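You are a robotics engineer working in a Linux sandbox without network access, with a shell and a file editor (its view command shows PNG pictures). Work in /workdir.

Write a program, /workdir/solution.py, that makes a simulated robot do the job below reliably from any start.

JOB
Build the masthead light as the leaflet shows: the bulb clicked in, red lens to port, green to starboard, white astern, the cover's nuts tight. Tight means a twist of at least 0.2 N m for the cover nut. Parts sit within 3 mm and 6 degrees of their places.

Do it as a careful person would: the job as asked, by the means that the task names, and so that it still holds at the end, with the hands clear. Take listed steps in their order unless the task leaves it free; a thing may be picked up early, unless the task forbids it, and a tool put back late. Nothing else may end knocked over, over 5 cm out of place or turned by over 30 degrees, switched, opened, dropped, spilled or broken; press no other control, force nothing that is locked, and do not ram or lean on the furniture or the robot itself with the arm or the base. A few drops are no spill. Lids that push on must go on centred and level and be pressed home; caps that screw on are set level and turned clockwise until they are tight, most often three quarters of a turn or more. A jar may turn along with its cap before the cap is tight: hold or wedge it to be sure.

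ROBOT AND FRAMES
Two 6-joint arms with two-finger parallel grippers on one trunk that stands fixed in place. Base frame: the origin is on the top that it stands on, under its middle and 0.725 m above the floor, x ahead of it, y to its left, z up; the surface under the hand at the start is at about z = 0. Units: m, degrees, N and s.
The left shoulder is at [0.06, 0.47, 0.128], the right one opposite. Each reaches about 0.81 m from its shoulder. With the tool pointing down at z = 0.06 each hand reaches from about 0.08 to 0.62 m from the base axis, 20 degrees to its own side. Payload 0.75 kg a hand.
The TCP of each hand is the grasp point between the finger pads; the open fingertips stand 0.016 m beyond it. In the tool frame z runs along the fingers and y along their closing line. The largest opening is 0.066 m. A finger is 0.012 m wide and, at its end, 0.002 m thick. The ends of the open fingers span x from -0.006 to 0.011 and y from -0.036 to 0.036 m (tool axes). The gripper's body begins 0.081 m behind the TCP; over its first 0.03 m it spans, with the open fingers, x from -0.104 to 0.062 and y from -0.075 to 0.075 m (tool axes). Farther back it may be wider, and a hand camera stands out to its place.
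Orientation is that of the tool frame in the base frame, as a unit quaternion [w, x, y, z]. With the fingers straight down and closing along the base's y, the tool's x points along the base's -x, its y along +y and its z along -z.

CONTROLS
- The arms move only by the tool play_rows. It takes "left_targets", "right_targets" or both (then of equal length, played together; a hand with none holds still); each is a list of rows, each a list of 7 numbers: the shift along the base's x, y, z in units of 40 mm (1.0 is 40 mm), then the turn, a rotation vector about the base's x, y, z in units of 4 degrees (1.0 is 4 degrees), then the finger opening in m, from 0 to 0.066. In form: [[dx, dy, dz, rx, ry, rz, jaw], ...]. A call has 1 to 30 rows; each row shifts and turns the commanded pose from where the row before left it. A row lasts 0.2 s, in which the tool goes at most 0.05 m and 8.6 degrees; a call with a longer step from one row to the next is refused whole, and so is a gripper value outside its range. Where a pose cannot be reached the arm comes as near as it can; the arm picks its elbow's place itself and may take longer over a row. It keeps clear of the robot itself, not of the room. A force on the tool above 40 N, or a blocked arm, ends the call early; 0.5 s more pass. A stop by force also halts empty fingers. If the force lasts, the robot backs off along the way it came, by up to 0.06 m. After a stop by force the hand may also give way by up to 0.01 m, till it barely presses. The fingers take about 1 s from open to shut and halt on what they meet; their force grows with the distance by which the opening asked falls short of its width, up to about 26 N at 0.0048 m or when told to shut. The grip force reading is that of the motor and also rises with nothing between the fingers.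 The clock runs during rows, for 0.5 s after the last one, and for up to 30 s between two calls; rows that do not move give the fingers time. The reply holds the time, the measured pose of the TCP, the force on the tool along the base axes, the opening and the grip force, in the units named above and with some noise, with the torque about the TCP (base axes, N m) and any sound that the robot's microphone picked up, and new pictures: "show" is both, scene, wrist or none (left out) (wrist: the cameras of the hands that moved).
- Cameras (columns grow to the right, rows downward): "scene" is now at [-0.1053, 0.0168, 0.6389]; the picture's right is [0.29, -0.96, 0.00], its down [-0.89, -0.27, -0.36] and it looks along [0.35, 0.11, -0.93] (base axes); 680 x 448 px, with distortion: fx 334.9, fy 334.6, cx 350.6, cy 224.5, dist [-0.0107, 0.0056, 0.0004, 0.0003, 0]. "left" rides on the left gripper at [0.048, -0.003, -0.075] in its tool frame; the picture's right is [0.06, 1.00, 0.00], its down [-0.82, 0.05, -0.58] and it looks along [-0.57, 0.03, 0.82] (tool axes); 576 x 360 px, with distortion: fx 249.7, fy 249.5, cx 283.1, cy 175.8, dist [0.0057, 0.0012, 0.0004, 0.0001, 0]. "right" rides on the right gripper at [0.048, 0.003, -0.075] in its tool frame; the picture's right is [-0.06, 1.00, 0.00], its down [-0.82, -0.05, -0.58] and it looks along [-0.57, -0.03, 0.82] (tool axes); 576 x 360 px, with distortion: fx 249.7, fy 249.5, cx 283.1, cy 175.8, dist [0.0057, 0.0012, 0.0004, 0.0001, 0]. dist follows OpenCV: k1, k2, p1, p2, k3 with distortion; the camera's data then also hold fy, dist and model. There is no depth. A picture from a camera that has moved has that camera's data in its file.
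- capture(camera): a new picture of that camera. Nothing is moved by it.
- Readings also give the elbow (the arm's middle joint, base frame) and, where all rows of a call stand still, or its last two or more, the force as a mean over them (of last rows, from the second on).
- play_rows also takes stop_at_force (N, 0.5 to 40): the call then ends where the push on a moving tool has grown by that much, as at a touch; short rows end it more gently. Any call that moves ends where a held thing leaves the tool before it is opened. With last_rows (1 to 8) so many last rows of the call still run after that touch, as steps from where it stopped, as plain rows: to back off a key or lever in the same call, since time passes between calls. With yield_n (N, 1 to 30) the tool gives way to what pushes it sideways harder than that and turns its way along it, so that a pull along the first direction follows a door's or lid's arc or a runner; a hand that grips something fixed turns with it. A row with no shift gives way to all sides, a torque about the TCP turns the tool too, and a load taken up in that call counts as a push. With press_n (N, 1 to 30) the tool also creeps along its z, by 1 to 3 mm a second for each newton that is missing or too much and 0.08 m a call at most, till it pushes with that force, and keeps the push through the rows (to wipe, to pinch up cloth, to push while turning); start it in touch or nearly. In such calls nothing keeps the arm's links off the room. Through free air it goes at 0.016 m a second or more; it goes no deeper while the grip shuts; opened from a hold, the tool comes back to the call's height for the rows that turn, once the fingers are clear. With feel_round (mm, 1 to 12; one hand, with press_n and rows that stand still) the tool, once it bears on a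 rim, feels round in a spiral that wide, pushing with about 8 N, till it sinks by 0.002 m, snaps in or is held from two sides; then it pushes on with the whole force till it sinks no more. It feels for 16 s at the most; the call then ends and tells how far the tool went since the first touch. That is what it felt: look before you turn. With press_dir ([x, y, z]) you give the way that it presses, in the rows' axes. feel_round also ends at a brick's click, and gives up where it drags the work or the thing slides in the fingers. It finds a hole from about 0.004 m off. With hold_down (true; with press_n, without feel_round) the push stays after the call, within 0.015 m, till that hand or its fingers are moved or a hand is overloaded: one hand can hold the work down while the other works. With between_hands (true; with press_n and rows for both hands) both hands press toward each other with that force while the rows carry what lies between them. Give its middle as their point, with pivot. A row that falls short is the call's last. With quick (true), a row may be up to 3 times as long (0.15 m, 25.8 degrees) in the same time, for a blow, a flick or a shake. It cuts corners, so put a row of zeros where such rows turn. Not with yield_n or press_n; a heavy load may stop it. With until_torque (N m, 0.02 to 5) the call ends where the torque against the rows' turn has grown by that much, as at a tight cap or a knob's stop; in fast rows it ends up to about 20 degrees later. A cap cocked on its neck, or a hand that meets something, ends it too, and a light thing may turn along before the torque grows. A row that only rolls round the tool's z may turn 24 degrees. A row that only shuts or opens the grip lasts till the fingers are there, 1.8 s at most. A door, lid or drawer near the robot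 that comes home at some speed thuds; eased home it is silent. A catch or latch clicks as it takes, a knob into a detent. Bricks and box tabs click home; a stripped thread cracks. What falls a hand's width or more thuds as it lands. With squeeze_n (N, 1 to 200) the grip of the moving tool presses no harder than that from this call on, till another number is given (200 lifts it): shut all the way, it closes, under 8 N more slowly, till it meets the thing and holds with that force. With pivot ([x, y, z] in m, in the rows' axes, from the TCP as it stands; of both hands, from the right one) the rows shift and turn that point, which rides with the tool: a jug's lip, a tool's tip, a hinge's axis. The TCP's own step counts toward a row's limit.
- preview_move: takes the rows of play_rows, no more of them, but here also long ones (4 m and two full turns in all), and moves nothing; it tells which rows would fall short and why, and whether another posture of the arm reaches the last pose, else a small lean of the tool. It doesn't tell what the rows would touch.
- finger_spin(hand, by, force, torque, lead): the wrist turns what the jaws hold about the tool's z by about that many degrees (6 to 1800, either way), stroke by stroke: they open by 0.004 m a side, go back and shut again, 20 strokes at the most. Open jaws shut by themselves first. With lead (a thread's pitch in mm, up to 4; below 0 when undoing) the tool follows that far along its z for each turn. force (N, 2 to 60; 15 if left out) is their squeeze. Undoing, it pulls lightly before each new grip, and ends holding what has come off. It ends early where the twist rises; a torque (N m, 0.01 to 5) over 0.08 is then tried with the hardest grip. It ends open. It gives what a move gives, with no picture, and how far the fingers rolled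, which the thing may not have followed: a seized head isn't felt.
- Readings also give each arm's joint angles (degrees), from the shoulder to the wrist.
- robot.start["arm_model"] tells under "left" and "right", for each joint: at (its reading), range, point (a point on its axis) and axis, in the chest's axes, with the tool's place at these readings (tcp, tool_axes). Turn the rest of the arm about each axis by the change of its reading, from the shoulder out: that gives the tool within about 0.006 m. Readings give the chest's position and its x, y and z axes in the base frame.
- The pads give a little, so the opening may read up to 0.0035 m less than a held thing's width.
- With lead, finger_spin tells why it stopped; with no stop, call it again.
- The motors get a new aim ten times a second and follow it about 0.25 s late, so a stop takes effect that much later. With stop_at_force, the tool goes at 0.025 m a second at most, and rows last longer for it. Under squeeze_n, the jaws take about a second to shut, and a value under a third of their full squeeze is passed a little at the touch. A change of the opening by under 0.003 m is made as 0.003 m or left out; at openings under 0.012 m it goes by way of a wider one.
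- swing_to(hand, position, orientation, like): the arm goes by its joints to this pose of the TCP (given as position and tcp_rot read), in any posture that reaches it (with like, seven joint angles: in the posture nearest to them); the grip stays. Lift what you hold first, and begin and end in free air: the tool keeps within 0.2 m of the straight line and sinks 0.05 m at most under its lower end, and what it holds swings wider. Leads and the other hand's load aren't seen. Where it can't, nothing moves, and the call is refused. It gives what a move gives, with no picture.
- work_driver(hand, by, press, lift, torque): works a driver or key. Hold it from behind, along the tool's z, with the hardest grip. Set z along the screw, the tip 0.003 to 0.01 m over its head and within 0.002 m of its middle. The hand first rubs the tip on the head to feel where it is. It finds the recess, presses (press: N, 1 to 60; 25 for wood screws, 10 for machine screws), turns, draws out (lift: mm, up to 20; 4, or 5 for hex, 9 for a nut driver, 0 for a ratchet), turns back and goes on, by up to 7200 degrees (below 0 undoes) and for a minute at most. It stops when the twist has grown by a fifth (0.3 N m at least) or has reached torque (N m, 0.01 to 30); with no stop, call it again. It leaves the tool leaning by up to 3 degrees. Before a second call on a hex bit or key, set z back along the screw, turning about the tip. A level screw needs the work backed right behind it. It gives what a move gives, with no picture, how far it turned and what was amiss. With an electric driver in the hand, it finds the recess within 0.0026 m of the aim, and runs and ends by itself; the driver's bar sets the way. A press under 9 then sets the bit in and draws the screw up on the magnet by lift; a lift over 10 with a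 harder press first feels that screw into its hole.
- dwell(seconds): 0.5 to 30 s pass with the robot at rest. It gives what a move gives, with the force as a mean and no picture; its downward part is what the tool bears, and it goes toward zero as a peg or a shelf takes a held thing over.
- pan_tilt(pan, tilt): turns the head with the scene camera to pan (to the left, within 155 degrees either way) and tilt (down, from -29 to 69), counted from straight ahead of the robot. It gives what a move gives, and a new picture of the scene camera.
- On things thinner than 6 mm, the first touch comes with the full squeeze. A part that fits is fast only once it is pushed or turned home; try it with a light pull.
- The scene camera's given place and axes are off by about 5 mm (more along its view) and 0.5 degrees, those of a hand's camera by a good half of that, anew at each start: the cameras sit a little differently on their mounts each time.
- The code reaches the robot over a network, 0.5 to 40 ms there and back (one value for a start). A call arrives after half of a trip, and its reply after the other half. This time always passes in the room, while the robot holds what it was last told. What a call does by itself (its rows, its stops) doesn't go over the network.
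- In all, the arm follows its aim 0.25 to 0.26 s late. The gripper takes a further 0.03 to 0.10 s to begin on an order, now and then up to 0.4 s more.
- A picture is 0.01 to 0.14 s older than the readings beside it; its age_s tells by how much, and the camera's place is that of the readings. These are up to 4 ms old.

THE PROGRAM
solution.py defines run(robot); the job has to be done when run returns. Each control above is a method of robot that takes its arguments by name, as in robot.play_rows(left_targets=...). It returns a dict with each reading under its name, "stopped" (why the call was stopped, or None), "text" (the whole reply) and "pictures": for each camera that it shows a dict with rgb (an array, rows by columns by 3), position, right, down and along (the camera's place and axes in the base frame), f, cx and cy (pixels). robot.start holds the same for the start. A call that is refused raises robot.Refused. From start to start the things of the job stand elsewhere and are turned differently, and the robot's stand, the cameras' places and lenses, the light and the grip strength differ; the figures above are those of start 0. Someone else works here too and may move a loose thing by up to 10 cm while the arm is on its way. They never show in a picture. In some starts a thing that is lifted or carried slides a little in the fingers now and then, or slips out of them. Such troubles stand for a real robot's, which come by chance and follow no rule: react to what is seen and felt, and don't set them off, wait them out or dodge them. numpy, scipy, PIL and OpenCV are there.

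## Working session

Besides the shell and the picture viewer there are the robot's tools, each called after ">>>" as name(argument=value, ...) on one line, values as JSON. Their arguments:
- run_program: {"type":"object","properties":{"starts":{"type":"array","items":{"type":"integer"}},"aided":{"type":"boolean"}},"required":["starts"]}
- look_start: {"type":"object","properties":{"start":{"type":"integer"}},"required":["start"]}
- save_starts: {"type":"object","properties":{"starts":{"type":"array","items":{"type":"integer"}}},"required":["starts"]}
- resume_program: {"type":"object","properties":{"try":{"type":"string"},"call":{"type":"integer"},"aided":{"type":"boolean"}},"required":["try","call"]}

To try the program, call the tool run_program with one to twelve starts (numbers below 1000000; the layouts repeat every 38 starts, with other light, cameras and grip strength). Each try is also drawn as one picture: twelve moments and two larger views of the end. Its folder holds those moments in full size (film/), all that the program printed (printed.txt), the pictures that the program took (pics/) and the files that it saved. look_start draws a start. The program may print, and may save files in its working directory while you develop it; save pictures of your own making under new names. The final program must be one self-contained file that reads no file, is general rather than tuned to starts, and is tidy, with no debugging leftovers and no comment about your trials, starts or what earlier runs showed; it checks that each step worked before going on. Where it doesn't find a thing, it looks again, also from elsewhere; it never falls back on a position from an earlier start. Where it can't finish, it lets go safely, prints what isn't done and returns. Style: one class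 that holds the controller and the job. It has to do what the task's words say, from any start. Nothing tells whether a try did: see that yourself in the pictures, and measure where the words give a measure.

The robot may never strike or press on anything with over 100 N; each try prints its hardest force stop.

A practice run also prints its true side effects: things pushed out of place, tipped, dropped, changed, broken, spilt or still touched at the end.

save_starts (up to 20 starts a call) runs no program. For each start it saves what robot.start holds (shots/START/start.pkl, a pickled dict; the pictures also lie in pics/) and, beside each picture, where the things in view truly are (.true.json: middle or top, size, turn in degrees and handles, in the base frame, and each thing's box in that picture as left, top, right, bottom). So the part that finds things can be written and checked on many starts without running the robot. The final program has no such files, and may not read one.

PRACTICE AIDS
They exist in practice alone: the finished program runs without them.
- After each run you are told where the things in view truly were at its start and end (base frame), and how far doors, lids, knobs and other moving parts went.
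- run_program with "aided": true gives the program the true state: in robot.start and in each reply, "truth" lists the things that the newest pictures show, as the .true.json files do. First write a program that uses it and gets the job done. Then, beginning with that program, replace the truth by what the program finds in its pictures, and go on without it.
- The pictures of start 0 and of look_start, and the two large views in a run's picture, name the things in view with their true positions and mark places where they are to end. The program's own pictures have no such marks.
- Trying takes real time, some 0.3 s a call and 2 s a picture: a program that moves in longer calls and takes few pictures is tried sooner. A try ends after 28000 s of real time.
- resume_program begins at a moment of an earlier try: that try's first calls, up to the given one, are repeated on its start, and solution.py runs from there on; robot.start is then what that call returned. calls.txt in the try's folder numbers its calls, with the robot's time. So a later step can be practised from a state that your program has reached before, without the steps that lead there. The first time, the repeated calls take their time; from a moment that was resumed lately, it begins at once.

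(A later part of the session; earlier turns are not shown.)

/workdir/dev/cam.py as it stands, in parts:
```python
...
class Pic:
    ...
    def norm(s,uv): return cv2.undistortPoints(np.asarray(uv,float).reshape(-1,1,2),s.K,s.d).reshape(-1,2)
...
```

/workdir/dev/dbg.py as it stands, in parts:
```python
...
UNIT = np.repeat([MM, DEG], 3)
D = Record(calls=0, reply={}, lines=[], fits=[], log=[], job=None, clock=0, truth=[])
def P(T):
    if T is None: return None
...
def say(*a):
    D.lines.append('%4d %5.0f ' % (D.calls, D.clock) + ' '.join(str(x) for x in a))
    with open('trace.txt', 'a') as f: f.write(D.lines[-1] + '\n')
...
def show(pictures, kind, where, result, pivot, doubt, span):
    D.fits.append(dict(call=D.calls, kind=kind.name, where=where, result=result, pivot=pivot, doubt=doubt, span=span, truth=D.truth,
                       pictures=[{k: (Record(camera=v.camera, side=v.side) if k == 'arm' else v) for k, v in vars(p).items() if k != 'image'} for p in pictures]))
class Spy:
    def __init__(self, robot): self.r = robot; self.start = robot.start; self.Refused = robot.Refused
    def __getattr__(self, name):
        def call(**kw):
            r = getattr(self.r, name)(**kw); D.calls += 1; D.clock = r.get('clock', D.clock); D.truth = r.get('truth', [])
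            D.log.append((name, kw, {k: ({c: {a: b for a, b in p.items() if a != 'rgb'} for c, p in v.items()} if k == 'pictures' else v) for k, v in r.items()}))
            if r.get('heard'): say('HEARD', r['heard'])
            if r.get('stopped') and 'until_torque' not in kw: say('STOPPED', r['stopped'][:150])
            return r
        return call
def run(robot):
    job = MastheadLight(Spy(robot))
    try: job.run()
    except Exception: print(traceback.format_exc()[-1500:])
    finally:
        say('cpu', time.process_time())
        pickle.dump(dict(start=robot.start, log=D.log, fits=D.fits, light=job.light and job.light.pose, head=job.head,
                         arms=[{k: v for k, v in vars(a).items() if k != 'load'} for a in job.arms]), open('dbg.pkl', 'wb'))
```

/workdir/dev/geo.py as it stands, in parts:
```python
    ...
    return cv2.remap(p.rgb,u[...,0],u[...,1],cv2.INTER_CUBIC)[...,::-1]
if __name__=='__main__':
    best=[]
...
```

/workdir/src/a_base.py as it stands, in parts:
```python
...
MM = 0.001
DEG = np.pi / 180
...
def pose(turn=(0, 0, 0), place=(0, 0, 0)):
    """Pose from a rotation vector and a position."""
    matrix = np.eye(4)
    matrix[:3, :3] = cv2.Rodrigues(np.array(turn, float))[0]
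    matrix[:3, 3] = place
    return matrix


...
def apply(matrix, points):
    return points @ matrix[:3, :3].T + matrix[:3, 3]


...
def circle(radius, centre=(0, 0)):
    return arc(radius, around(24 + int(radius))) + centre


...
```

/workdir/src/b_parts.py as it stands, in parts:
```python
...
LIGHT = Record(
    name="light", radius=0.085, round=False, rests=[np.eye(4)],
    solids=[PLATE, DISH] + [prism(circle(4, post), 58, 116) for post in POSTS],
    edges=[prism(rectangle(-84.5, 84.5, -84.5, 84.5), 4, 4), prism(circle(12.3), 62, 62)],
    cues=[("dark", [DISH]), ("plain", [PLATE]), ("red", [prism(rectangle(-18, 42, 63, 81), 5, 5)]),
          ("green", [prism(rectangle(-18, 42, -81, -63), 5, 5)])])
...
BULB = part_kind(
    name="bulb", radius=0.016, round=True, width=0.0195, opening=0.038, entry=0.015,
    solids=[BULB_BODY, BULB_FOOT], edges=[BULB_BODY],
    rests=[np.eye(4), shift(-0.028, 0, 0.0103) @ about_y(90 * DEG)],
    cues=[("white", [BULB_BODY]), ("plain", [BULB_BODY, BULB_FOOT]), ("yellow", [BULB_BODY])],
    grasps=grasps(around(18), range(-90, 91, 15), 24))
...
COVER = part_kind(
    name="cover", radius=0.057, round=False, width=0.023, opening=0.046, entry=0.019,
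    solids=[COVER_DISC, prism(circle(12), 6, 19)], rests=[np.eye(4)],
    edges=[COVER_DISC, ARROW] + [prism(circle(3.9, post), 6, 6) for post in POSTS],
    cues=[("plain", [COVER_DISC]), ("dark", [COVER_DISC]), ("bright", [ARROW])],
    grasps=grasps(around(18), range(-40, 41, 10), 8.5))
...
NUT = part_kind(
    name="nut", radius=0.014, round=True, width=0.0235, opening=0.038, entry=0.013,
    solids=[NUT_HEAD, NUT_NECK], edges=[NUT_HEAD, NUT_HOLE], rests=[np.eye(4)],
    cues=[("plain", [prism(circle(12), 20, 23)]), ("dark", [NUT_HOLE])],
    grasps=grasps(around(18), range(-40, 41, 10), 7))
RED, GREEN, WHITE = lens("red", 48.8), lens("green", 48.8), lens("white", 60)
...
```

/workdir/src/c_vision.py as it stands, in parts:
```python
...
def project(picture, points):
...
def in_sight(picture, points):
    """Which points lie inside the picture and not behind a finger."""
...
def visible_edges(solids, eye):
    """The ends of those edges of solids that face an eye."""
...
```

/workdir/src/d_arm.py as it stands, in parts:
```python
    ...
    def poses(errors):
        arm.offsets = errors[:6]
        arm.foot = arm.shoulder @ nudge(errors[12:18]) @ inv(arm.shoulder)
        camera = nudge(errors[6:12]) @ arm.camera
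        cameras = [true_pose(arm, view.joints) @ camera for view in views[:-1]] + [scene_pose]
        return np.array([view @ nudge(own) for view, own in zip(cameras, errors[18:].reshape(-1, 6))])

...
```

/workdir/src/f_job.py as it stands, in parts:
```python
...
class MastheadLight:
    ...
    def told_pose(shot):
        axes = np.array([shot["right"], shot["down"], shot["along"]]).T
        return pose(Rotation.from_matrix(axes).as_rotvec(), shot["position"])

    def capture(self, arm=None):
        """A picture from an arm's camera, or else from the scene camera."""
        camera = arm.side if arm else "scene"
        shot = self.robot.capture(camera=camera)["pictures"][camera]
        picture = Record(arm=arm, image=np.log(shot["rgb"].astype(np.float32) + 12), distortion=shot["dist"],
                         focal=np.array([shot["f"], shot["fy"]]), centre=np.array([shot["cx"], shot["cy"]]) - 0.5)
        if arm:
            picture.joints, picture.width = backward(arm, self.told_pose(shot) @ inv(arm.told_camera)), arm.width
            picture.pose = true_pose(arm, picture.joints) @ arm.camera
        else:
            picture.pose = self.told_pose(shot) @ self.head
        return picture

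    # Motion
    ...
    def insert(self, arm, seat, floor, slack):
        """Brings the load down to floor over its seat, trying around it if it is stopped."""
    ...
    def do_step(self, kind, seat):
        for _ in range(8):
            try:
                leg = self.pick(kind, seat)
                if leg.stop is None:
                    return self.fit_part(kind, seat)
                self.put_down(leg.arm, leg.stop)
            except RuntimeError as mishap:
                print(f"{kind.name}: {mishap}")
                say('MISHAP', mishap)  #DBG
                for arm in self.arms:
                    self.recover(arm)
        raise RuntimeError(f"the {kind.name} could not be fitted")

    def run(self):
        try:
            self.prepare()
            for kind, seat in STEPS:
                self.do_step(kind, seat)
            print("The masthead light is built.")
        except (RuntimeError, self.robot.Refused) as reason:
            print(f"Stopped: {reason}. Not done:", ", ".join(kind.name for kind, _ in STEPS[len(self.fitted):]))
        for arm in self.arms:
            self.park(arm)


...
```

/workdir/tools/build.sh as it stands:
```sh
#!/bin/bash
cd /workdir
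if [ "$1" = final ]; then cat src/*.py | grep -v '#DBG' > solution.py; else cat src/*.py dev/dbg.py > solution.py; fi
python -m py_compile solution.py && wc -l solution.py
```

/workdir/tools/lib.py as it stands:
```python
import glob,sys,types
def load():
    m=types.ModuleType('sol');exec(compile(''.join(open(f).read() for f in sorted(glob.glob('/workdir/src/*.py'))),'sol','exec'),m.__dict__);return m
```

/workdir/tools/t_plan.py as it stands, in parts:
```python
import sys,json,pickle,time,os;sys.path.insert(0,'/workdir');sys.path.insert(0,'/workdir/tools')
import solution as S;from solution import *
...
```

```bash
cd /workdir; cut -c1-260 runs/011_start0/trace.txt | head -150
```

```text
  33    47 cal left [ 84  41  21  67  85  47  67  22  35  64  61  73 261] median 0.95 
    [ -0.12   0.35  -0.61  -0.31  -3.27   2.5   -0.28  -0.25  -0.13   0.23   0.25  -0.01 -10.52  -4.79  -0.8   -0.01   0.14   0.  ] 
    [0.54 0.38 0.37 0.1  0.33 0.3  0.17 0.11 0.23 0.02 0.03 0.3  7.37 6.51 2.2  0.33 0.21 0.  ]
  33    47 cal left [ 292  400  316  236  310  248  302  108  298  427  325  375 1441] median 0.59 
    [ -0.07   0.33  -0.78  -0.31  -3.1    2.58  -0.46  -0.43  -0.22   0.21   0.29  -0.02 -11.19  -4.12  -2.42  -0.04   0.11   0.  ] 
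    [0.51 0.37 0.32 0.08 0.28 0.3  0.13 0.06 0.2  0.01 0.01 0.3  7.24 6.45 1.9  0.32 0.2  0.  ]
  33    47 light 0.9433866 (282.7 97.1 0.1 y-0.1 t0.0)
  36    60 stock cover [(0.87, 0, [414.0, -100.0]), (0.54, 0, [460.0, 76.0])]
  36    60 stock red lens [(0.86, 0, [106.0, 68.0])]
  36    60 stock green lens [(0.85, 0, [72.0, 222.0])]
  36    60 stock bulb [(0.7, 0, [248.0, 304.0])]
  36    60 stock white lens [(0.67, 0, [248.0, 404.0])]
  36    60 stock nut [(0.86, 0, [246.0, -132.0]), (0.86, 0, [202.0, -258.0]), (0.81, 0, [262.0, -68.0])]
  36    60 leg bulb left cost 0.00 grasp (248.0 304.0 40.0 y140.0 t180.0) stop None
  39    66 inspect bulb score 0.69 support 0.52 rest 0 (244.2 305.4 0.0 y0.0 t0.0) T [242, 307, 22] y91.0 t0 foot 0.0
  42    69 settle 3 [0.22 0.38 0.34] [ 0.05 -0.22  0.32]
  43    69 inspect bulb score 0.72 support 0.60 rest 0 (246.0 304.2 0.0 y0.0 t0.0) T [242, 307, 22] y91.0 t0 foot 0.0
  45    72 settle 2 [-0.06 -0.24 -0.56] [-0.01  0.16 -0.22]
  46    73 grip 0.0194 [-0.11  0.04  0.54 -0.02  0.05  0.01]
  51    80 load support 0.56 [ 0.51  0.03  0.14  0.07  0.86 -0.06] (42.6 -1.3 148.3 y-56.3 t1.1) T [37, 1, 167] y35.0 t1 foot 0.145
  55    86 settle 4 [-45.95   0.52 -11.81] [ 1.44 -0.1  -1.22]
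  56    86 load support 0.63 [ 0.24 -0.19  0.39  0.21  0.81 -0.1 ] (46.2 -1.8 133.6 y-56.0 t0.7) T [41, 1, 153] y35.0 t2 foot 0.131
  62   104 settle 6 [-62.59  -3.37 -17.54] [ 0.65  0.34 -1.84]
  63   109   lower [62.55  0.99 31.91 -1.02  0.14  3.06] want 12.0 [5.1, -3.9, 7.8] 
  65   110 load support 0.59 [-0.06  0.07  0.15 -0.02 -0.01 -0.09] (117.7 0.6 109.5 y-52.3 t1.1) T [113, 4, 130] y38.0 t2 foot 0.107
  71   130 settle 6 [-66.24   1.31  -5.56] [ 0.32  0.17 -3.79]
  72   136   lower [68.72 -0.34 13.25  0.01 -0.03  4.35] want 12.0 [4.7, -9.9, 4.4] 
  73   141   lower [69.92  1.73  9.94  0.48 -0.21  5.07] want 9.0 [4.0, -7.0, -0.7] 
  74   147   lower [70.75  0.12  7.32  0.09 -0.14  4.1 ] want 6.0 [5.2, -7.4, 4.1] 
  75   153   lower [71.67  1.9   3.97  0.25 -0.1   5.39] want 3.0 [4.3, -6.3, 1.3] 
  76   154   pushed [72.26  3.79  2.55  0.81 -0.28  4.42] [4.9, -6.3, 2.9] 
  77   155   press 8 [73.4   4.57 -1.15  0.74 -0.22  3.93] [5.2, -5.5, 6.3] 
  78   157   press 11 [ 76.92   9.62 -11.26   2.    -0.59   5.54] [6.7, -9.7, 6.7] 
  79   158   press 14 [ 78.99  13.94 -24.07   2.81  -1.03   0.97] [7.8, 3.8, 7.5] 
  80   160   press 17 [ 82.95  18.46 -39.55   3.29  -1.08   1.28] [6.8, 3.7, 7.4] 
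  81   161   press 20 [ 89.21  16.9  -48.51   2.01  -1.6    3.79] [7.8, -0.3, 16.1] 
  82   163   press 23 [ 90.74  15.88 -50.11   1.02  -1.61   5.33] [7.3, -0.6, 25.4] 
  83   164   press 26 [ 93.44  17.37 -50.75   1.23  -2.02   5.65] [6.5, 0.2, 24.1] 
  84   166   press 29 [ 94.02  18.57 -51.92   1.54  -2.22   5.32] [4.3, -6.8, 27.2] 
  89   171 seated support 0.00 [0. 0. 0. 0. 0. 0.] T [141, 9, 11] y80.0 t90 foot -0.004
  91   175 stock cover [(0.87, 0, [414.0, -100.0]), (0.63, 0, [108.0, 154.0]), (0.53, 0, [460.0, 76.0])]
  91   175 stock red lens [(0.7, 0, [126.0, 162.0])]
  91   175 stock green lens [(0.86, 0, [64.0, 238.0])]
  91   175 stock white lens [(0.66, 0, [248.0, 404.0])]
  91   175 stock nut [(0.86, 0, [202.0, -258.0]), (0.85, 0, [246.0, -132.0]), (0.81, 0, [262.0, -68.0]), (0.53, 0, [136.0, 10.0]), (0.51, 0, [142.0, -546.0])]
  91   175 leg red lens left cost 0.14 grasp (127.1 163.9 44.0 y-120.0 t180.0) stop None
  94   179 inspect red lens score 0.00 support 0.00 rest 0 (86.0 122.0 0.0 y-32.0 t0.0) T [101, 164, 9] y36.0 t90 foot -0.004
  94   179 MISHAP the red lens is not where it was seen
  96   180 stock cover [(0.87, 0, [414.0, -100.0]), (0.63, 0, [110.0, 152.0]), (0.53, 0, [460.0, 76.0])]
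  96   180 stock red lens []
  96   180 stock green lens [(0.86, 0, [64.0, 238.0])]
  96   180 stock white lens [(0.66, 0, [248.0, 404.0])]
  96   180 stock nut [(0.86, 0, [202.0, -258.0]), (0.85, 0, [246.0, -132.0]), (0.81, 0, [262.0, -68.0]), (0.54, 0, [136.0, 10.0]), (0.51, 0, [142.0, -544.0])]
  99   186 stock cover [(0.87, 0, [414.0, -100.0])]
  99   186 stock red lens []
  99   186 stock green lens [(0.86, 0, [64.0, 238.0])]
  99   186 stock white lens [(0.66, 0, [248.0, 404.0])]
  99   186 stock nut [(0.86, 0, [202.0, -258.0]), (0.85, 0, [246.0, -132.0]), (0.81, 0, [262.0, -68.0]), (0.52, 0, [470.0, 434.0]), (0.52, 0, [538.0, 296.0])]
 102   189 stock cover [(0.87, 0, [414.0, -100.0])]
 102   189 stock red lens []
 102   189 stock green lens [(0.86, 0, [64.0, 238.0])]
 102   189 stock white lens [(0.66, 0, [248.0, 404.0])]
 102   189 stock nut [(0.86, 0, [202.0, -258.0]), (0.85, 0, [246.0, -132.0]), (0.81, 0, [262.0, -68.0])]
 105   193 stock cover [(0.87, 0, [414.0, -100.0]), (0.54, 0, [526.0, 360.0])]
 105   193 stock red lens []
 105   193 stock green lens [(0.86, 0, [64.0, 238.0])]
 105   193 stock white lens [(0.66, 0, [248.0, 404.0])]
 105   193 stock nut [(0.86, 0, [202.0, -258.0]), (0.85, 0, [246.0, -132.0]), (0.81, 0, [262.0, -68.0]), (0.55, 0, [538.0, 292.0]), (0.55, 0, [510.0, 426.0]), (0.51, 0, [552.0, 154.0])]
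 108   196 stock cover [(0.87, 0, [414.0, -100.0])]
 108   196 stock red lens []
 108   196 stock green lens [(0.86, 0, [64.0, 238.0])]
 108   196 stock white lens [(0.66, 0, [248.0, 404.0])]
 108   196 stock nut [(0.86, 0, [202.0, -258.0]), (0.85, 0, [246.0, -132.0]), (0.81, 0, [262.0, -68.0])]
 111   200 stock cover [(0.87, 0, [414.0, -100.0])]
 111   200 stock red lens []
 111   200 stock green lens [(0.86, 0, [64.0, 238.0])]
 111   200 stock white lens [(0.66, 0, [248.0, 404.0])]
 111   200 stock nut [(0.86, 0, [202.0, -258.0]), (0.85, 0, [246.0, -132.0]), (0.81, 0, [262.0, -68.0])]
 114   203 stock cover [(0.87, 0, [414.0, -100.0])]
 114   203 stock red lens []
 114   203 stock green lens [(0.86, 0, [64.0, 238.0])]
 114   203 stock white lens [(0.66, 0, [248.0, 404.0])]
 114   203 stock nut [(0.86, 0, [202.0, -258.0]), (0.85, 0, [246.0, -132.0]), (0.81, 0, [262.0, -68.0])]
 142   240 cal right [128 202 129 192 163 170 241 125  73  91 151 225 414] median 0.69 
    [ 1.57  0.27 -0.19 -4.93  1.22 -0.88 -0.22  0.17  0.05 -0.12 -0.01 -0.    8.02 -0.02 -1.82 -0.04  0.02  0.  ] 
    [0.07 0.38 0.17 0.09 0.15 0.3  0.09 0.08 0.2  0.02 0.02 0.3  1.05 0.8  0.95 0.33 0.19 0.  ]
 142   240 cal right [ 607  874  517  676  537  596  862  534  321  415  717  904 1916] median 0.45 
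    [ 1.61  0.31 -0.29 -4.8   1.34 -0.92 -0.33  0.27  0.18 -0.09  0.01 -0.01  7.53 -0.48 -2.34 -0.13 -0.18  0.  ] 
    [0.06 0.37 0.14 0.07 0.13 0.3  0.06 0.06 0.18 0.01 0.01 0.3  0.89 0.66 0.79 0.33 0.18 0.  ]
 145   250 stock cover [(0.91, 0, [408.0, -102.0])]
 145   250 stock red lens []
 145   250 stock green lens [(0.86, 0, [64.0, 238.0])]
 145   250 stock white lens [(0.66, 0, [248.0, 404.0])]
 145   250 stock nut [(0.86, 0, [202.0, -258.0]), (0.85, 0, [246.0, -132.0]), (0.81, 0, [262.0, -68.0])]
 149   256 stock cover [(0.86, 0, [410.0, -100.0])]
 149   256 stock red lens []
 149   256 stock green lens [(0.86, 0, [64.0, 238.0])]
 149   256 stock white lens [(0.66, 0, [248.0, 404.0])]
 149   256 stock nut [(0.86, 0, [202.0, -258.0]), (0.82, 0, [244.0, -132.0]), (0.81, 0, [262.0, -68.0])]
 153   262 stock cover [(0.86, 0, [410.0, -100.0]), (0.6, 0, [116.0, 418.0]), (0.59, 0, [120.0, 154.0])]
 153   262 stock red lens [(0.7, 0, [130.0, 144.0])]
 153   262 stock green lens [(0.86, 0, [64.0, 238.0])]
 153   262 stock white lens [(0.66, 0, [248.0, 404.0])]
 153   262 stock nut [(0.86, 0, [244.0, -132.0]), (0.86, 0, [202.0, -258.0]), (0.81, 0, [262.0, -68.0]), (0.56, 0, [96.0, 116.0])]
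 153   262 leg red lens left cost 0.09 grasp (128.3 142.6 44.0 y40.0 t180.0) stop None
 158   272 inspect red lens score 0.00 support 0.00 rest 0 (90.0 104.0 0.0 y-32.0 t0.0) T [101, 164, 9] y36.0 t90 foot -0.004
 158   272 MISHAP the red lens is not where it was seen
 160   275 stock cover [(0.87, 0, [414.0, -100.0]), (0.63, 0, [106.0, 156.0]), (0.53, 0, [460.0, 76.0])]
 160   275 stock red lens []
 160   275 stock green lens [(0.85, 0, [64.0, 238.0])]
 160   275 stock white lens [(0.66, 0, [244.0, 404.0])]
 160   275 stock nut [(0.86, 0, [246.0, -132.0]), (0.86, 0, [202.0, -258.0]), (0.81, 0, [262.0, -68.0]), (0.53, 0, [136.0, 10.0])]
 163   280 stock cover [(0.87, 0, [414.0, -100.0])]
 163   280 stock red lens []
 163   280 stock green lens [(0.85, 0, [64.0, 238.0])]
 163   280 stock white lens [(0.66, 0, [244.0, 404.0])]
 163   280 stock nut [(0.86, 0, [246.0, -132.0]), (0.86, 0, [202.0, -258.0]), (0.81, 0, [262.0, -68.0])]
 166   282 stock cover [(0.87, 0, [414.0, -100.0])]
 166   282 stock red lens []
 166   282 stock green lens [(0.85, 0, [64.0, 238.0])]
 166   282 stock white lens [(0.66, 0, [244.0, 404.0])]
 166   282 stock nut [(0.86, 0, [246.0, -132.0]), (0.86, 0, [202.0, -258.0]), (0.81, 0, [262.0, -68.0])]
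 169   285 stock cover [(0.87, 0, [414.0, -100.0])]
 169   285 stock red lens []
 169   285 stock green lens [(0.85, 0, [64.0, 238.0])]
 169   285 stock white lens [(0.66, 0, [244.0, 404.0])]
 169   285 stock nut [(0.86, 0, [246.0, -132.0]), (0.86, 0, [202.0, -258.0]), (0.81, 0, [262.0, -68.0])]
 172   288 stock cover [(0.87, 0, [414.0, -100.0])]
 172   288 stock red lens []
 172   288 stock green lens [(0.85, 0, [64.0, 238.0])]
 172   288 stock white lens [(0.66, 0, [244.0, 404.0])]
 172   288 stock nut [(0.86, 0, [246.0, -132.0]), (0.86, 0, [202.0, -258.0]), (0.81, 0, [262.0, -68.0])]
 175   291 stock cover [(0.87, 0, [414.0, -100.0])]
 175   291 stock red lens []
 175   291 stock green lens [(0.85, 0, [64.0, 238.0])]
 175   291 stock white lens [(0.66, 0, [244.0, 404.0])]
 175   291 stock nut [(0.86, 0, [246.0, -132.0]), (0.86, 0, [202.0, -258.0]), (0.81, 0, [262.0, -68.0])]
 178   294 stock cover [(0.87, 0, [414.0, -100.0])]
 178   294 stock red lens []
 178   294 stock green lens [(0.85, 0, [64.0, 238.0])]
 178   294 stock white lens [(0.66, 0, [244.0, 404.0])]
 178   294 stock nut [(0.86, 0, [246.0, -132.0]), (0.86, 0, [202.0, -258.0]), (0.81, 0, [262.0, -68.0])]
 182   300 stock cover [(0.91, 0, [410.0, -100.0])]
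 182   300 stock red lens []
 182   300 stock green lens [(0.85, 0, [64.0, 238.0])]
 182   300 stock white lens [(0.66, 0, [244.0, 404.0])]
 182   300 stock nut [(0.86, 0, [246.0, -132.0]), (0.86, 0, [202.0, -258.0]), (0.81, 0, [262.0, -68.0])]
 186   305 stock cover [(0.86, 0, [410.0, -100.0])]
 186   305 stock red lens []
 186   305 stock green lens [(0.85, 0, [64.0, 238.0])]
```

View /workdir/runs/011_start0/film.png

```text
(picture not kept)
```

```bash
cd /workdir; python - <<'E'
import re
s=open('src/f_job.py').read()
s=s.replace("self.do_step(kind, seat)\n            print","self.do_step(kind, self.light.pose @ seat)\n            print")
s=s.replace("say('MISHAP', mishap)  #DBG","mishaps(mishap)  #DBG")
open('src/f_job.py','w').write(s)
s=open('dev/dbg.py').read()
s=s.replace("class Spy:","""MAX_MISHAPS = 2
def mishaps(m):
    say('MISHAP', m); D.bad = getattr(D, 'bad', 0) + 1
    if D.bad >= MAX_MISHAPS: raise KeyError('enough')
class Spy:""")
open('dev/dbg.py','w').write(s)
E
cat tools/old.py; ls runs/011_start0 runs/011_start0/pics | head -40; head -50 runs/011_start0/calls.txt | cut -c1-150
```

```text
import sys,json,pickle,time;sys.path.insert(0,'tools')
import lib;S=lib.load();globals().update({k:v for k,v in S.__dict__.items() if k[0]!='_'})
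np.set_printoptions(precision=2,suppress=True,linewidth=200)
def pic(p,arm=None):
    T=np.eye(4);T[:3,:3]=Rotation.from_matrix(np.array([p['right'],p['down'],p['along']]).T).as_matrix();T[:3,3]=p['position']
    r=Record(rgb=p['rgb'],image=np.log(p['rgb'].astype(np.float32)+12),pose=T,focal=np.array([p['f'],p['fy']]),centre=np.array([p['cx'],p['cy']])-.5,distortion=p['dist'],arm=arm)
    if arm: r.joints=backward(arm,T@inv(arm.told_camera));r.pose=true_pose(arm,r.joints)@arm.camera
    return r
def tool(r,h):
    T=np.eye(4);w,x,y,z=r[h+'_tcp_rot'];T[:3,:3]=Rotation.from_quat([x,y,z,w]).as_matrix();T[:3,3]=r[h+'_position'];return T
def newarm(s,h='left'):
    st=pickle.load(open(f'shots/{s}/start.pkl','rb'));a=make_arm(h);a.camera=a.told_camera=inv(tool(st,h))@pic(st['pictures'][h]).pose;return a,st
def pics(run,a):
    out=[];w=.066
    for e in pickle.load(open(f'runs/{run}/log.pkl','rb')):
        w=e[1].get(a.side+'_grip_width',w)
        if e[0].startswith('cap') and a.side in e[1]['pictures']: p=pic(e[1]['pictures'][a.side],a);p.width=w;p.tag=e[0];p.truth=e[1].get('truth');out.append(p)
    return out
runs/011_start0:
calls.txt
dbg.pkl
film
film.png
pics
printed.txt
solution.py
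trace.txt

runs/011_start0/pics:
000_left.json
000_left.png
000_right.json
000_right.png
000_scene.json
000_scene.png
005_scene.json
005_scene.png
006_scene.json
006_scene.png
007_scene.json
007_scene.png
012_left.json
012_left.png
014_left.json
014_left.png
017_left.json
017_left.png
019_left.json
019_left.png
022_left.json
022_left.png
024_left.json
024_left.png
026_left.json
026_left.png
029_left.json
029_left.png
031_left.json
1 0.8 s swing_to
2 1.9 s play_rows
3 2.6 s swing_to
4 4.0 s play_rows
5 5.1 s pan_tilt
6 5.1 s capture
7 8.2 s capture
8 9.4 s play_rows
9 15.1 s play_rows
10 16.2 s play_rows
11 16.2 s capture
12 18.4 s play_rows
13 18.4 s capture
14 22.3 s play_rows
15 22.3 s capture
16 24.4 s play_rows
17 24.5 s capture
18 28.4 s play_rows
19 28.4 s capture
20 30.5 s play_rows
21 30.5 s capture
22 33.1 s play_rows
23 33.1 s capture
24 35.8 s play_rows
25 35.8 s capture
26 38.6 s play_rows
27 38.6 s capture
28 41.3 s play_rows
29 41.3 s capture
30 44.0 s play_rows
31 44.0 s capture
32 46.8 s play_rows
33 46.8 s capture
34 58.4 s play_rows
35 59.5 s play_rows
36 59.5 s capture
37 64.6 s play_rows
38 66.0 s play_rows
39 66.0 s capture
40 67.1 s play_rows
41 68.0 s play_rows
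42 68.9 s play_rows
43 68.9 s capture
44 70.8 s play_rows
45 71.7 s play_rows
46 73.2 s play_rows
47 74.3 s play_rows
48 75.9 s play_rows
49 78.6 s play_rows
50 80.1 s play_rows
```

```bash
cd /workdir; cat > tools/rv.py <<'E'
"""run viewer: python tools/rv.py RUN [first last] -> view/m.png with the edge fits"""
import sys,json,pickle,time,glob,os;sys.path.insert(0,'/workdir/tools')
import lib;S=lib.load();globals().update({k:v for k,v in S.__dict__.items() if k[0]!='_'})
np.set_printoptions(precision=2,suppress=True,linewidth=200)
UNIT=np.repeat([MM,DEG],3)
class Run:
    def __init__(s,name):
        s.dir=sorted(glob.glob(f'/workdir/runs/*{name}'))[-1]
        s.__dict__.update(pickle.load(open(s.dir+'/dbg.pkl','rb')))
        files=[f for f in sorted(glob.glob(s.dir+'/pics/*.png'),key=lambda f:int(os.path.basename(f).split('_')[0])) if not os.path.basename(f).startswith('000')]
        calls=[(i+1,c) for i,e in enumerate(s.log) for c in e[2].get('pictures',{})]
        s.files={i:f for (i,c),f in zip(calls[::-1],files[::-1])}
    def rgb(s,call): return cv2.imread(s.files[call])[...,::-1].copy()
    def picture(s,d):
        p=Record(**d);p.rgb=s.rgb(d['call']);p.image=np.log(p.rgb.astype(np.float32)+12);return p
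KINDS={k.name:k for k in (LIGHT,BULB,RED,GREEN,WHITE,COVER,NUT)}
def overlay(p,kind,poses,size=330,label='',gamma=0.6):
    pts=project(p,apply(poses[-1],np.vstack([s.reshape(-1,3) for s in kind.solids])))
    c=(pts.min(0)+pts.max(0))/2;w=min(max(np.ptp(pts,axis=0).max()*1.4,50),400);k=size/w
    M=np.array([[k,0,size/2-k*c[0]],[0,k,size/2-k*c[1]]])
    im=cv2.warpAffine((255*(p.rgb/255)**gamma).astype(np.uint8),M,(size,size),flags=cv2.INTER_CUBIC)
    for T,col in zip(poses[::-1],[(255,0,255),(0,255,255)]):
        for e in visible_edges(kind.edges,apply(inv(T),p.pose[:3,3])):
            q=apply(T,np.linspace(e[0],e[1],int(norm(e[1]-e[0])/.002)+2)[:-1])
            for u,ok in zip(project(p,q)*k+M[:,2],in_sight(p,q)):
                if ok: cv2.circle(im,tuple(int(v) for v in np.round(u*16)),14 if col[0] else 6,col,-1,cv2.LINE_AA,4)
    cv2.putText(im,label,(3,13),0,.42,(0,0,0),3);cv2.putText(im,label,(3,13),0,.42,(255,255,0),1)
    return im
def sheet(ims,cols=4,out='/workdir/view/m.png'):
    ims=ims+[np.zeros_like(ims[0])]*(-len(ims)%cols)
    cv2.imwrite(out,np.vstack([np.hstack(ims[i:i+cols]) for i in range(0,len(ims),cols)])[...,::-1])
if __name__=='__main__':
    r=Run(sys.argv[1]);a,b=(int(v) for v in (sys.argv[2:4] or (0,9999)))
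    ims=[overlay(r.picture(f['pictures'][-1]),KINDS[f['kind']],[f['where'],f['result'][0]],label='%d %s %.2f'%(f['call'],f['kind'],f['result'][1])) for f in r.fits if a<=f['call']<=b and (len(sys.argv)<5 or sys.argv[4] in f['kind'])]
    sheet(ims[:16])
E
python - <<'E'
s=open('/workdir/src/f_job.py').read()
s=s.replace("""        if arm:
            picture.joints,""","""        picture.call = D.calls  #DBG
        if arm:
            picture.joints,""")
s=s.replace("""            picture.pose = self.told_pose(shot) @ self.head
""","""            picture.pose = self.told_pose(shot) @ self.head
        D.pictures[D.calls] = picture  #DBG
""")
open('/workdir/src/f_job.py','w').write(s)
s=open('/workdir/dev/dbg.py').read()
s=s.replace("truth=[])\n","truth=[], pictures={})\ndef slim(p): return {k: (Record(camera=v.camera, side=v.side) if k == 'arm' and v else v) for k, v in vars(p).items() if k != 'image'}\n")
s=s.replace("[{k: (Record(camera=v.camera, side=v.side) if k == 'arm' else v) for k, v in vars(p).items() if k != 'image'} for p in pictures]","[slim(p) for p in pictures]")
s=s.replace("fits=D.fits,","fits=D.fits, pics={k: slim(p) for k, p in D.pictures.items()},")
open('/workdir/dev/dbg.py','w').write(s)
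E
cat tools/lib.py; tools/build.sh; cut -c1-220 runs/011_start1/trace.txt | head -32
```

```text
import glob,sys,types
def load():
    m=types.ModuleType('sol');exec(compile(''.join(open(f).read() for f in sorted(glob.glob('/workdir/src/*.py'))),'sol','exec'),m.__dict__);return m
1168 solution.py
  33    46 cal left [112  60  10  64 120  74 108  38  18  33  36 106 201] median 1.39 
    [-1.56 -0.27 -0.18  5.28 -0.24  4.37  0.11  0.48 -0.04 -0.03  0.06 -0.02 -0.96 -0.16 -0.89 -0.48  0.39  0.  ] 
    [0.53 0.38 0.32 0.09 0.28 0.3  0.15 0.11 0.22 0.02 0.03 0.3  7.39 6.52 1.95 0.28 0.27 0.  ]
  33    46 cal left [ 529  638  201  286  491  450  532  296  107  469  555  564 1938] median 0.63 
    [-1.51 -0.33 -0.01  5.29 -0.35  4.39  0.17  0.49 -0.08 -0.02  0.05 -0.02  0.94  1.5  -0.3  -0.5   0.41  0.  ] 
    [0.5  0.37 0.27 0.06 0.24 0.3  0.12 0.06 0.19 0.01 0.01 0.3  7.23 6.45 1.69 0.27 0.26 0.  ]
  33    46 light 0.916107 (379.0 96.5 1.3 y-0.3 t0.0)
  36    59 stock cover [(0.88, 0, [454.0, -138.0]), (0.62, 0, [262.0, 502.0]), (0.51, 0, [650.0, -34.0]), (0.5, 0, [434.0, 414.0])]
  36    59 stock red lens [(0.87, 0, [240.0, 508.0])]
  36    59 stock green lens [(0.78, 0, [480.0, 244.0])]
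  36    59 stock bulb [(0.62, 0, [456.0, 284.0])]
  36    59 stock white lens [(0.67, 0, [338.0, 250.0])]
  36    59 stock nut [(0.85, 0, [192.0, 72.0]), (0.85, 0, [180.0, -80.0]), (0.77, 0, [220.0, 122.0]), (0.53, 0, [-60.0, 146.0])]
  36    59 leg bulb left cost 0.26 grasp (456.0 284.0 40.0 y120.0 t180.0) stop None
  39    66 inspect bulb score 0.74 support 0.44 rest 0 (451.7 283.0 0.0 y0.0 t0.0) T [452, 286, 22] y39.0 t0 foot 0.0
  42    69 settle 3 [-0.31  0.83 -0.53] [-0.14 -0.04  0.19]
  43    69 inspect bulb score 0.77 support 0.45 rest 0 (453.6 282.9 0.0 y0.0 t0.0) T [452, 286, 22] y39.0 t0 foot 0.0
  46    72 settle 3 [-0.22 -0.23 -0.19] [-0.04  0.04  0.08]
  47    74 grip 0.0192 [-1.68  0.51 -1.18 -0.01 -0.38 -0.23]
  52    81 load support 0.57 [-0.54  0.33 -0.44  0.13 -0.65 -0.03] (44.8 1.4 146.8 y-37.4 t0.5) T [44, 4, 166] y1.0 t1 foot 0.144
  56    86 settle 4 [-56.45  -1.2   -4.34] [ 0.02 -0.24  0.2 ]
  57    86 load support 0.59 [ 0.02 -0.04 -0.26  0.11 -0.11  0.04] (54.9 1.6 126.6 y-37.4 t0.4) T [55, 4, 146] y1.0 t1 foot 0.123
  63   106 settle 6 [-75.73  -2.72   0.92] [-1.4  -0.31  0.02]
  64   112   lower [75.18  0.8  11.82  1.23  0.32 -0.31] want 12.0 [1.7, -6.0, -1.1] 
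  65   118   lower [76.13  0.01 11.4   0.89  0.18 -0.2 ] want 9.0 [-0.1, -8.3, 0.4] 
  66   125   lower [76.5   0.42  7.54  1.3   0.38 -0.42] want 6.0 [0.5, -11.1, -0.4] 
  67   131   lower [77.91  1.19  4.49  1.19  0.29 -0.52] want 3.0 [0.5, -10.9, -0.2] 
  68   132   pushed [78.87  2.75  2.77  1.43  0.34 -0.5 ] [-0.4, -7.7, 0.2] 
  69   134   press 8 [80.73  4.21  0.31  1.75  0.3  -0.4 ] [-0.2, -4.6, 3.1] 
  70   135   press 11 [81.26  6.39 -2.75  2.22  0.25 -0.53] [0.1, -3.5, 2.8] 
  71   137   press 14 [83.94  7.18 -9.12  2.67 -0.14 -0.56] [-0.4, -1.2, 4.1] 
  72   138   press 17 [ 86.46  10.32 -19.68   3.47  -0.08  -0.35] [0.7, -3.4, 2.1] 
```

>>> run_program(starts=[0,1,2], aided=true)

```text
start 0: the program ran to its end; ended at 138 s after 99 calls; force stops 2, the hardest at 44 N; side effects: ml red is still touched; picture: runs/012_start0/film.png
truly, at the start (base frame, m): red lens middle [0.094, 0.069, 0.025], turned 27.0 degrees; green lens middle [0.064, 0.22, 0.025], turned 53.0 degrees; white lens middle [0.244, 0.399, 0.025], turned 102.0 degrees; light cover middle [0.406, -0.097, 0.01], turned -91.0 degrees; led bulb middle [0.242, 0.307, 0.022], turned 91.0 degrees; cover nut middle [0.242, -0.129, 0.012], turned -42.0 degrees; cover nut middle [0.197, -0.256, 0.012], turned -164.0 degrees; cover nut middle [0.258, -0.065, 0.012], turned 110.0 degrees; leaflet middle [0.545, -0.62, 0.133], turned -90.0 degrees; bulb block middle [0.328, 0.42, 0.007], turned -90.0 degrees; catch pot middle [0.278, -0.58, 0.043], turned -90.0 degrees; liner cup middle [0.198, -0.42, 0.033], turned -90.0 degrees; leaflet middle [0.495, 0.232, 0.133], turned -90.0 degrees; pot lid middle [0.363, -0.78, 0.017], turned -90.0 degrees
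truly, at the end (base frame, m): red lens middle [0.095, 0.056, 0.025], turned 26.0 degrees; green lens middle [0.064, 0.22, 0.025], turned 53.0 degrees; white lens middle [0.244, 0.399, 0.025], turned 102.0 degrees; light cover middle [0.406, -0.097, 0.01], turned -91.0 degrees; led bulb middle [0.278, 0.1, 0.072], turned 73.0 degrees; cover nut middle [0.242, -0.129, 0.012], turned -42.0 degrees; cover nut middle [0.197, -0.256, 0.012], turned -164.0 degrees; cover nut middle [0.258, -0.065, 0.012], turned 110.0 degrees; liner cup middle [0.198, -0.42, 0.033], turned -90.0 degrees; catch pot middle [0.278, -0.58, 0.043], turned -90.0 degrees; leaflet middle [0.545, -0.62, 0.133], turned -90.0 degrees; pot lid middle [0.363, -0.78, 0.017], turned -90.0 degrees; leaflet middle [0.495, 0.232, 0.133], turned -90.0 degrees; rim seal middle [0.198, -0.78, 0.007], turned -90.0 degrees; bulb block middle [0.328, 0.42, 0.007], turned -90.0 degrees
red lens: stopped in row 5 (left hand): the force on the tool passed its limit at 44 N (the readings are from after the stop); the commanded pose is now the measured one
red lens: stopped in row 5 (left hand): the force on the tool passed its limit at 43 N (the readings are from after the stop); the commanded pose is now the measured one
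Traceback (most recent call last):
  File "solution.py", line 1100, in do_step
    leg = self.pick(kind, seat)
  File "solution.py", line 964, in pick
    self.grip(arm, part, leg.grasp)
    ~~~~~~~~~^^^^^^^^^^^^^^^^^^^^^^
  File "solution.py", line 970, in grip
    self.settle(arm, part.pose @ grasp, step=0.008)
    ~~~~~~~~~~~^^^^^^^^^^^^^^^^^^^^^^^^^^^^^^^^^^^^
  File "solution.py", line 776, in settle
    way = self.move(arm, goal, step)
  File "solution.py", line 770, in move
    raise RuntimeError(self.reply["stopped"])
RuntimeError: stopped in row 5 (left hand): the force on the tool passed its limit at 43 N (the readings are from after the stop); the commanded pose is now the measured one

During handling of the above exception, another exception occurred:

Traceback (most recent call last):
  File "solution.py", line 1163, in run
    try: job.run()
         ~~~~~~~^^
  File "solution.py", line 1115, in run
    self.do_step(kind, self.light.pose @ seat)
    ~~~~~~~~~~~~^^^^^^^^^^^^^^^^^^^^^^^^^^^^^^
  File "solution.py", line 1106, in do_step
    mishaps(mishap)  #DBG
    ~~~~~~~^^^^^^^^
  File "solution.py", line 1150, in mishaps
    if D.bad >= MAX_MISHAPS: raise KeyError('enough')
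                             ^^^^^^^^^^^^^^^^^^^^^^^^
KeyError: 'enough'

start 1: the program ran to its end; ended at 145 s after 111 calls; force stops 2, the hardest at 59 N; side effects: none; picture: runs/012_start1/film.png
truly, at the start (base frame, m): red lens middle [0.238, 0.504, 0.025], turned 73.0 degrees; green lens middle [0.477, 0.24, 0.025], turned 87.0 degrees; white lens middle [0.349, 0.253, 0.025], turned -180.0 degrees; light cover middle [0.45, -0.134, 0.01], turned 20.0 degrees; led bulb middle [0.452, 0.286, 0.022], turned 39.0 degrees; cover nut middle [0.219, 0.124, 0.012], turned -40.0 degrees; cover nut middle [0.179, -0.078, 0.012], turned 145.0 degrees; cover nut middle [0.192, 0.075, 0.012], turned -88.0 degrees; liner cup middle [0.298, -0.42, 0.033], turned -90.0 degrees; bulb block middle [0.428, 0.42, 0.007], turned -90.0 degrees; catch pot middle [0.378, -0.58, 0.043], turned -90.0 degrees; leaflet middle [0.645, -0.62, 0.133], turned -90.0 degrees; rim seal middle [0.298, -0.78, 0.007], turned -90.0 degrees
truly, at the end (base frame, m): red lens middle [0.24, 0.505, 0.026], turned 72.0 degrees; green lens middle [0.477, 0.24, 0.025], turned 87.0 degrees; white lens middle [0.349, 0.253, 0.025], turned -180.0 degrees; light cover middle [0.45, -0.134, 0.01], turned 20.0 degrees; led bulb middle [0.378, 0.1, 0.072], turned 50.0 degrees; cover nut middle [0.219, 0.124, 0.012], turned -40.0 degrees; cover nut middle [0.179, -0.078, 0.012], turned 145.0 degrees; cover nut middle [0.192, 0.075, 0.012], turned -88.0 degrees; bulb block middle [0.428, 0.42, 0.007], turned -90.0 degrees; liner cup middle [0.298, -0.42, 0.033], turned -90.0 degrees; catch pot middle [0.378, -0.58, 0.043], turned -90.0 degrees; rim seal middle [0.298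, -0.78, 0.007], turned -90.0 degrees; leaflet middle [0.645, -0.62, 0.133], turned -90.0 degrees; pot lid middle [0.463, -0.78, 0.017], turned -90.0 degrees
red lens: stopped in row 4 (left hand): the force on the tool passed its limit at 59 N (the readings are from after the stop); the commanded pose is now the measured one
red lens: stopped in row 4 (left hand): the force on the tool passed its limit at 49 N (the readings are from after the stop); the commanded pose is now the measured one
Traceback (most recent call last):
  File "solution.py", line 1100, in do_step
    leg = self.pick(kind, seat)
  File "solution.py", line 964, in pick
    self.grip(arm, part, leg.grasp)
    ~~~~~~~~~^^^^^^^^^^^^^^^^^^^^^^
  File "solution.py", line 970, in grip
    self.settle(arm, part.pose @ grasp, step=0.008)
    ~~~~~~~~~~~^^^^^^^^^^^^^^^^^^^^^^^^^^^^^^^^^^^^
  File "solution.py", line 776, in settle
    way = self.move(arm, goal, step)
  File "solution.py", line 770, in move
    raise RuntimeError(self.reply["stopped"])
RuntimeError: stopped in row 4 (left hand): the force on the tool passed its limit at 49 N (the readings are from after the stop); the commanded pose is now the measured one

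During handling of the above exception, another exception occurred:

Traceback (most recent call last):
  File "solution.py", line 1163, in run
    try: job.run()
         ~~~~~~~^^
  File "solution.py", line 1115, in run
    self.do_step(kind, self.light.pose @ seat)
    ~~~~~~~~~~~~^^^^^^^^^^^^^^^^^^^^^^^^^^^^^^
  File "solution.py", line 1106, in do_step
    mishaps(mishap)  #DBG
    ~~~~~~~^^^^^^^^
  File "solution.py", line 1150, in mishaps
    if D.bad >= MAX_MISHAPS: raise KeyError('enough')
                             ^^^^^^^^^^^^^^^^^^^^^^^^
KeyError: 'enough'

start 2: the program ran to its end; ended at 167 s after 120 calls; force stops 0; side effects: none; picture: runs/012_start2/film.png
truly, at the start (base frame, m): red lens middle [0.406, 0.222, 0.025], turned -125.0 degrees; green lens middle [0.31, 0.424, 0.025], turned -20.0 degrees; white lens middle [0.171, 0.27, 0.025], turned 157.0 degrees; light cover middle [0.43, -0.157, 0.01], turned 30.0 degrees; led bulb middle [0.145, 0.027, 0.022], turned -95.0 degrees; cover nut middle [0.131, -0.161, 0.012], turned -81.0 degrees; cover nut middle [0.14, 0.098, 0.012], turned 169.0 degrees; cover nut middle [0.444, -0.023, 0.012], turned 121.0 degrees; bulb block middle [0.378, 0.37, 0.007], turned -90.0 degrees; liner cup middle [0.248, -0.47, 0.033], turned -90.0 degrees; catch pot middle [0.328, -0.63, 0.043], turned -90.0 degrees; leaflet middle [0.574, 0.183, 0.133], turned -90.0 degrees; leaflet middle [0.595, -0.67, 0.133], turned -90.0 degrees
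truly, at the end (base frame, m): red lens middle [0.406, 0.222, 0.025], turned -125.0 degrees; green lens middle [0.31, 0.424, 0.025], turned -20.0 degrees; white lens middle [0.171, 0.27, 0.025], turned 157.0 degrees; light cover middle [0.43, -0.157, 0.01], turned 30.0 degrees; led bulb middle [0.328, 0.05, 0.072], turned -72.0 degrees; cover nut middle [0.131, -0.161, 0.012], turned -81.0 degrees; cover nut middle [0.14, 0.098, 0.012], turned 169.0 degrees; cover nut middle [0.444, -0.023, 0.012], turned 121.0 degrees; leaflet middle [0.574, 0.183, 0.133], turned -90.0 degrees; bulb block middle [0.378, 0.37, 0.007], turned -90.0 degrees; liner cup middle [0.248, -0.47, 0.033], turned -90.0 degrees; catch pot middle [0.328, -0.63, 0.043], turned -90.0 degrees; leaflet middle [0.595, -0.67, 0.133], turned -90.0 degrees
red lens: the red lens is not where it was seen
red lens: the red lens is not where it was seen
Traceback (most recent call last):
  File "solution.py", line 1100, in do_step
    leg = self.pick(kind, seat)
  File "solution.py", line 961, in pick
    if self.inspect(arm, part):
       ~~~~~~~~~~~~^^^^^^^^^^^
  File "solution.py", line 931, in inspect
    raise RuntimeError(f"the {part.kind.name} is not where it was seen")
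RuntimeError: the red lens is not where it was seen

During handling of the above exception, another exception occurred:

Traceback (most recent call last):
  File "solution.py", line 1163, in run
    try: job.run()
         ~~~~~~~^^
  File "solution.py", line 1115, in run
    self.do_step(kind, self.light.pose @ seat)
    ~~~~~~~~~~~~^^^^^^^^^^^^^^^^^^^^^^^^^^^^^^
  File "solution.py", line 1106, in do_step
    mishaps(mishap)  #DBG
    ~~~~~~~^^^^^^^^
  File "solution.py", line 1150, in mishaps
    if D.bad >= MAX_MISHAPS: raise KeyError('enough')
                             ^^^^^^^^^^^^^^^^^^^^^^^^
KeyError: 'enough'
```

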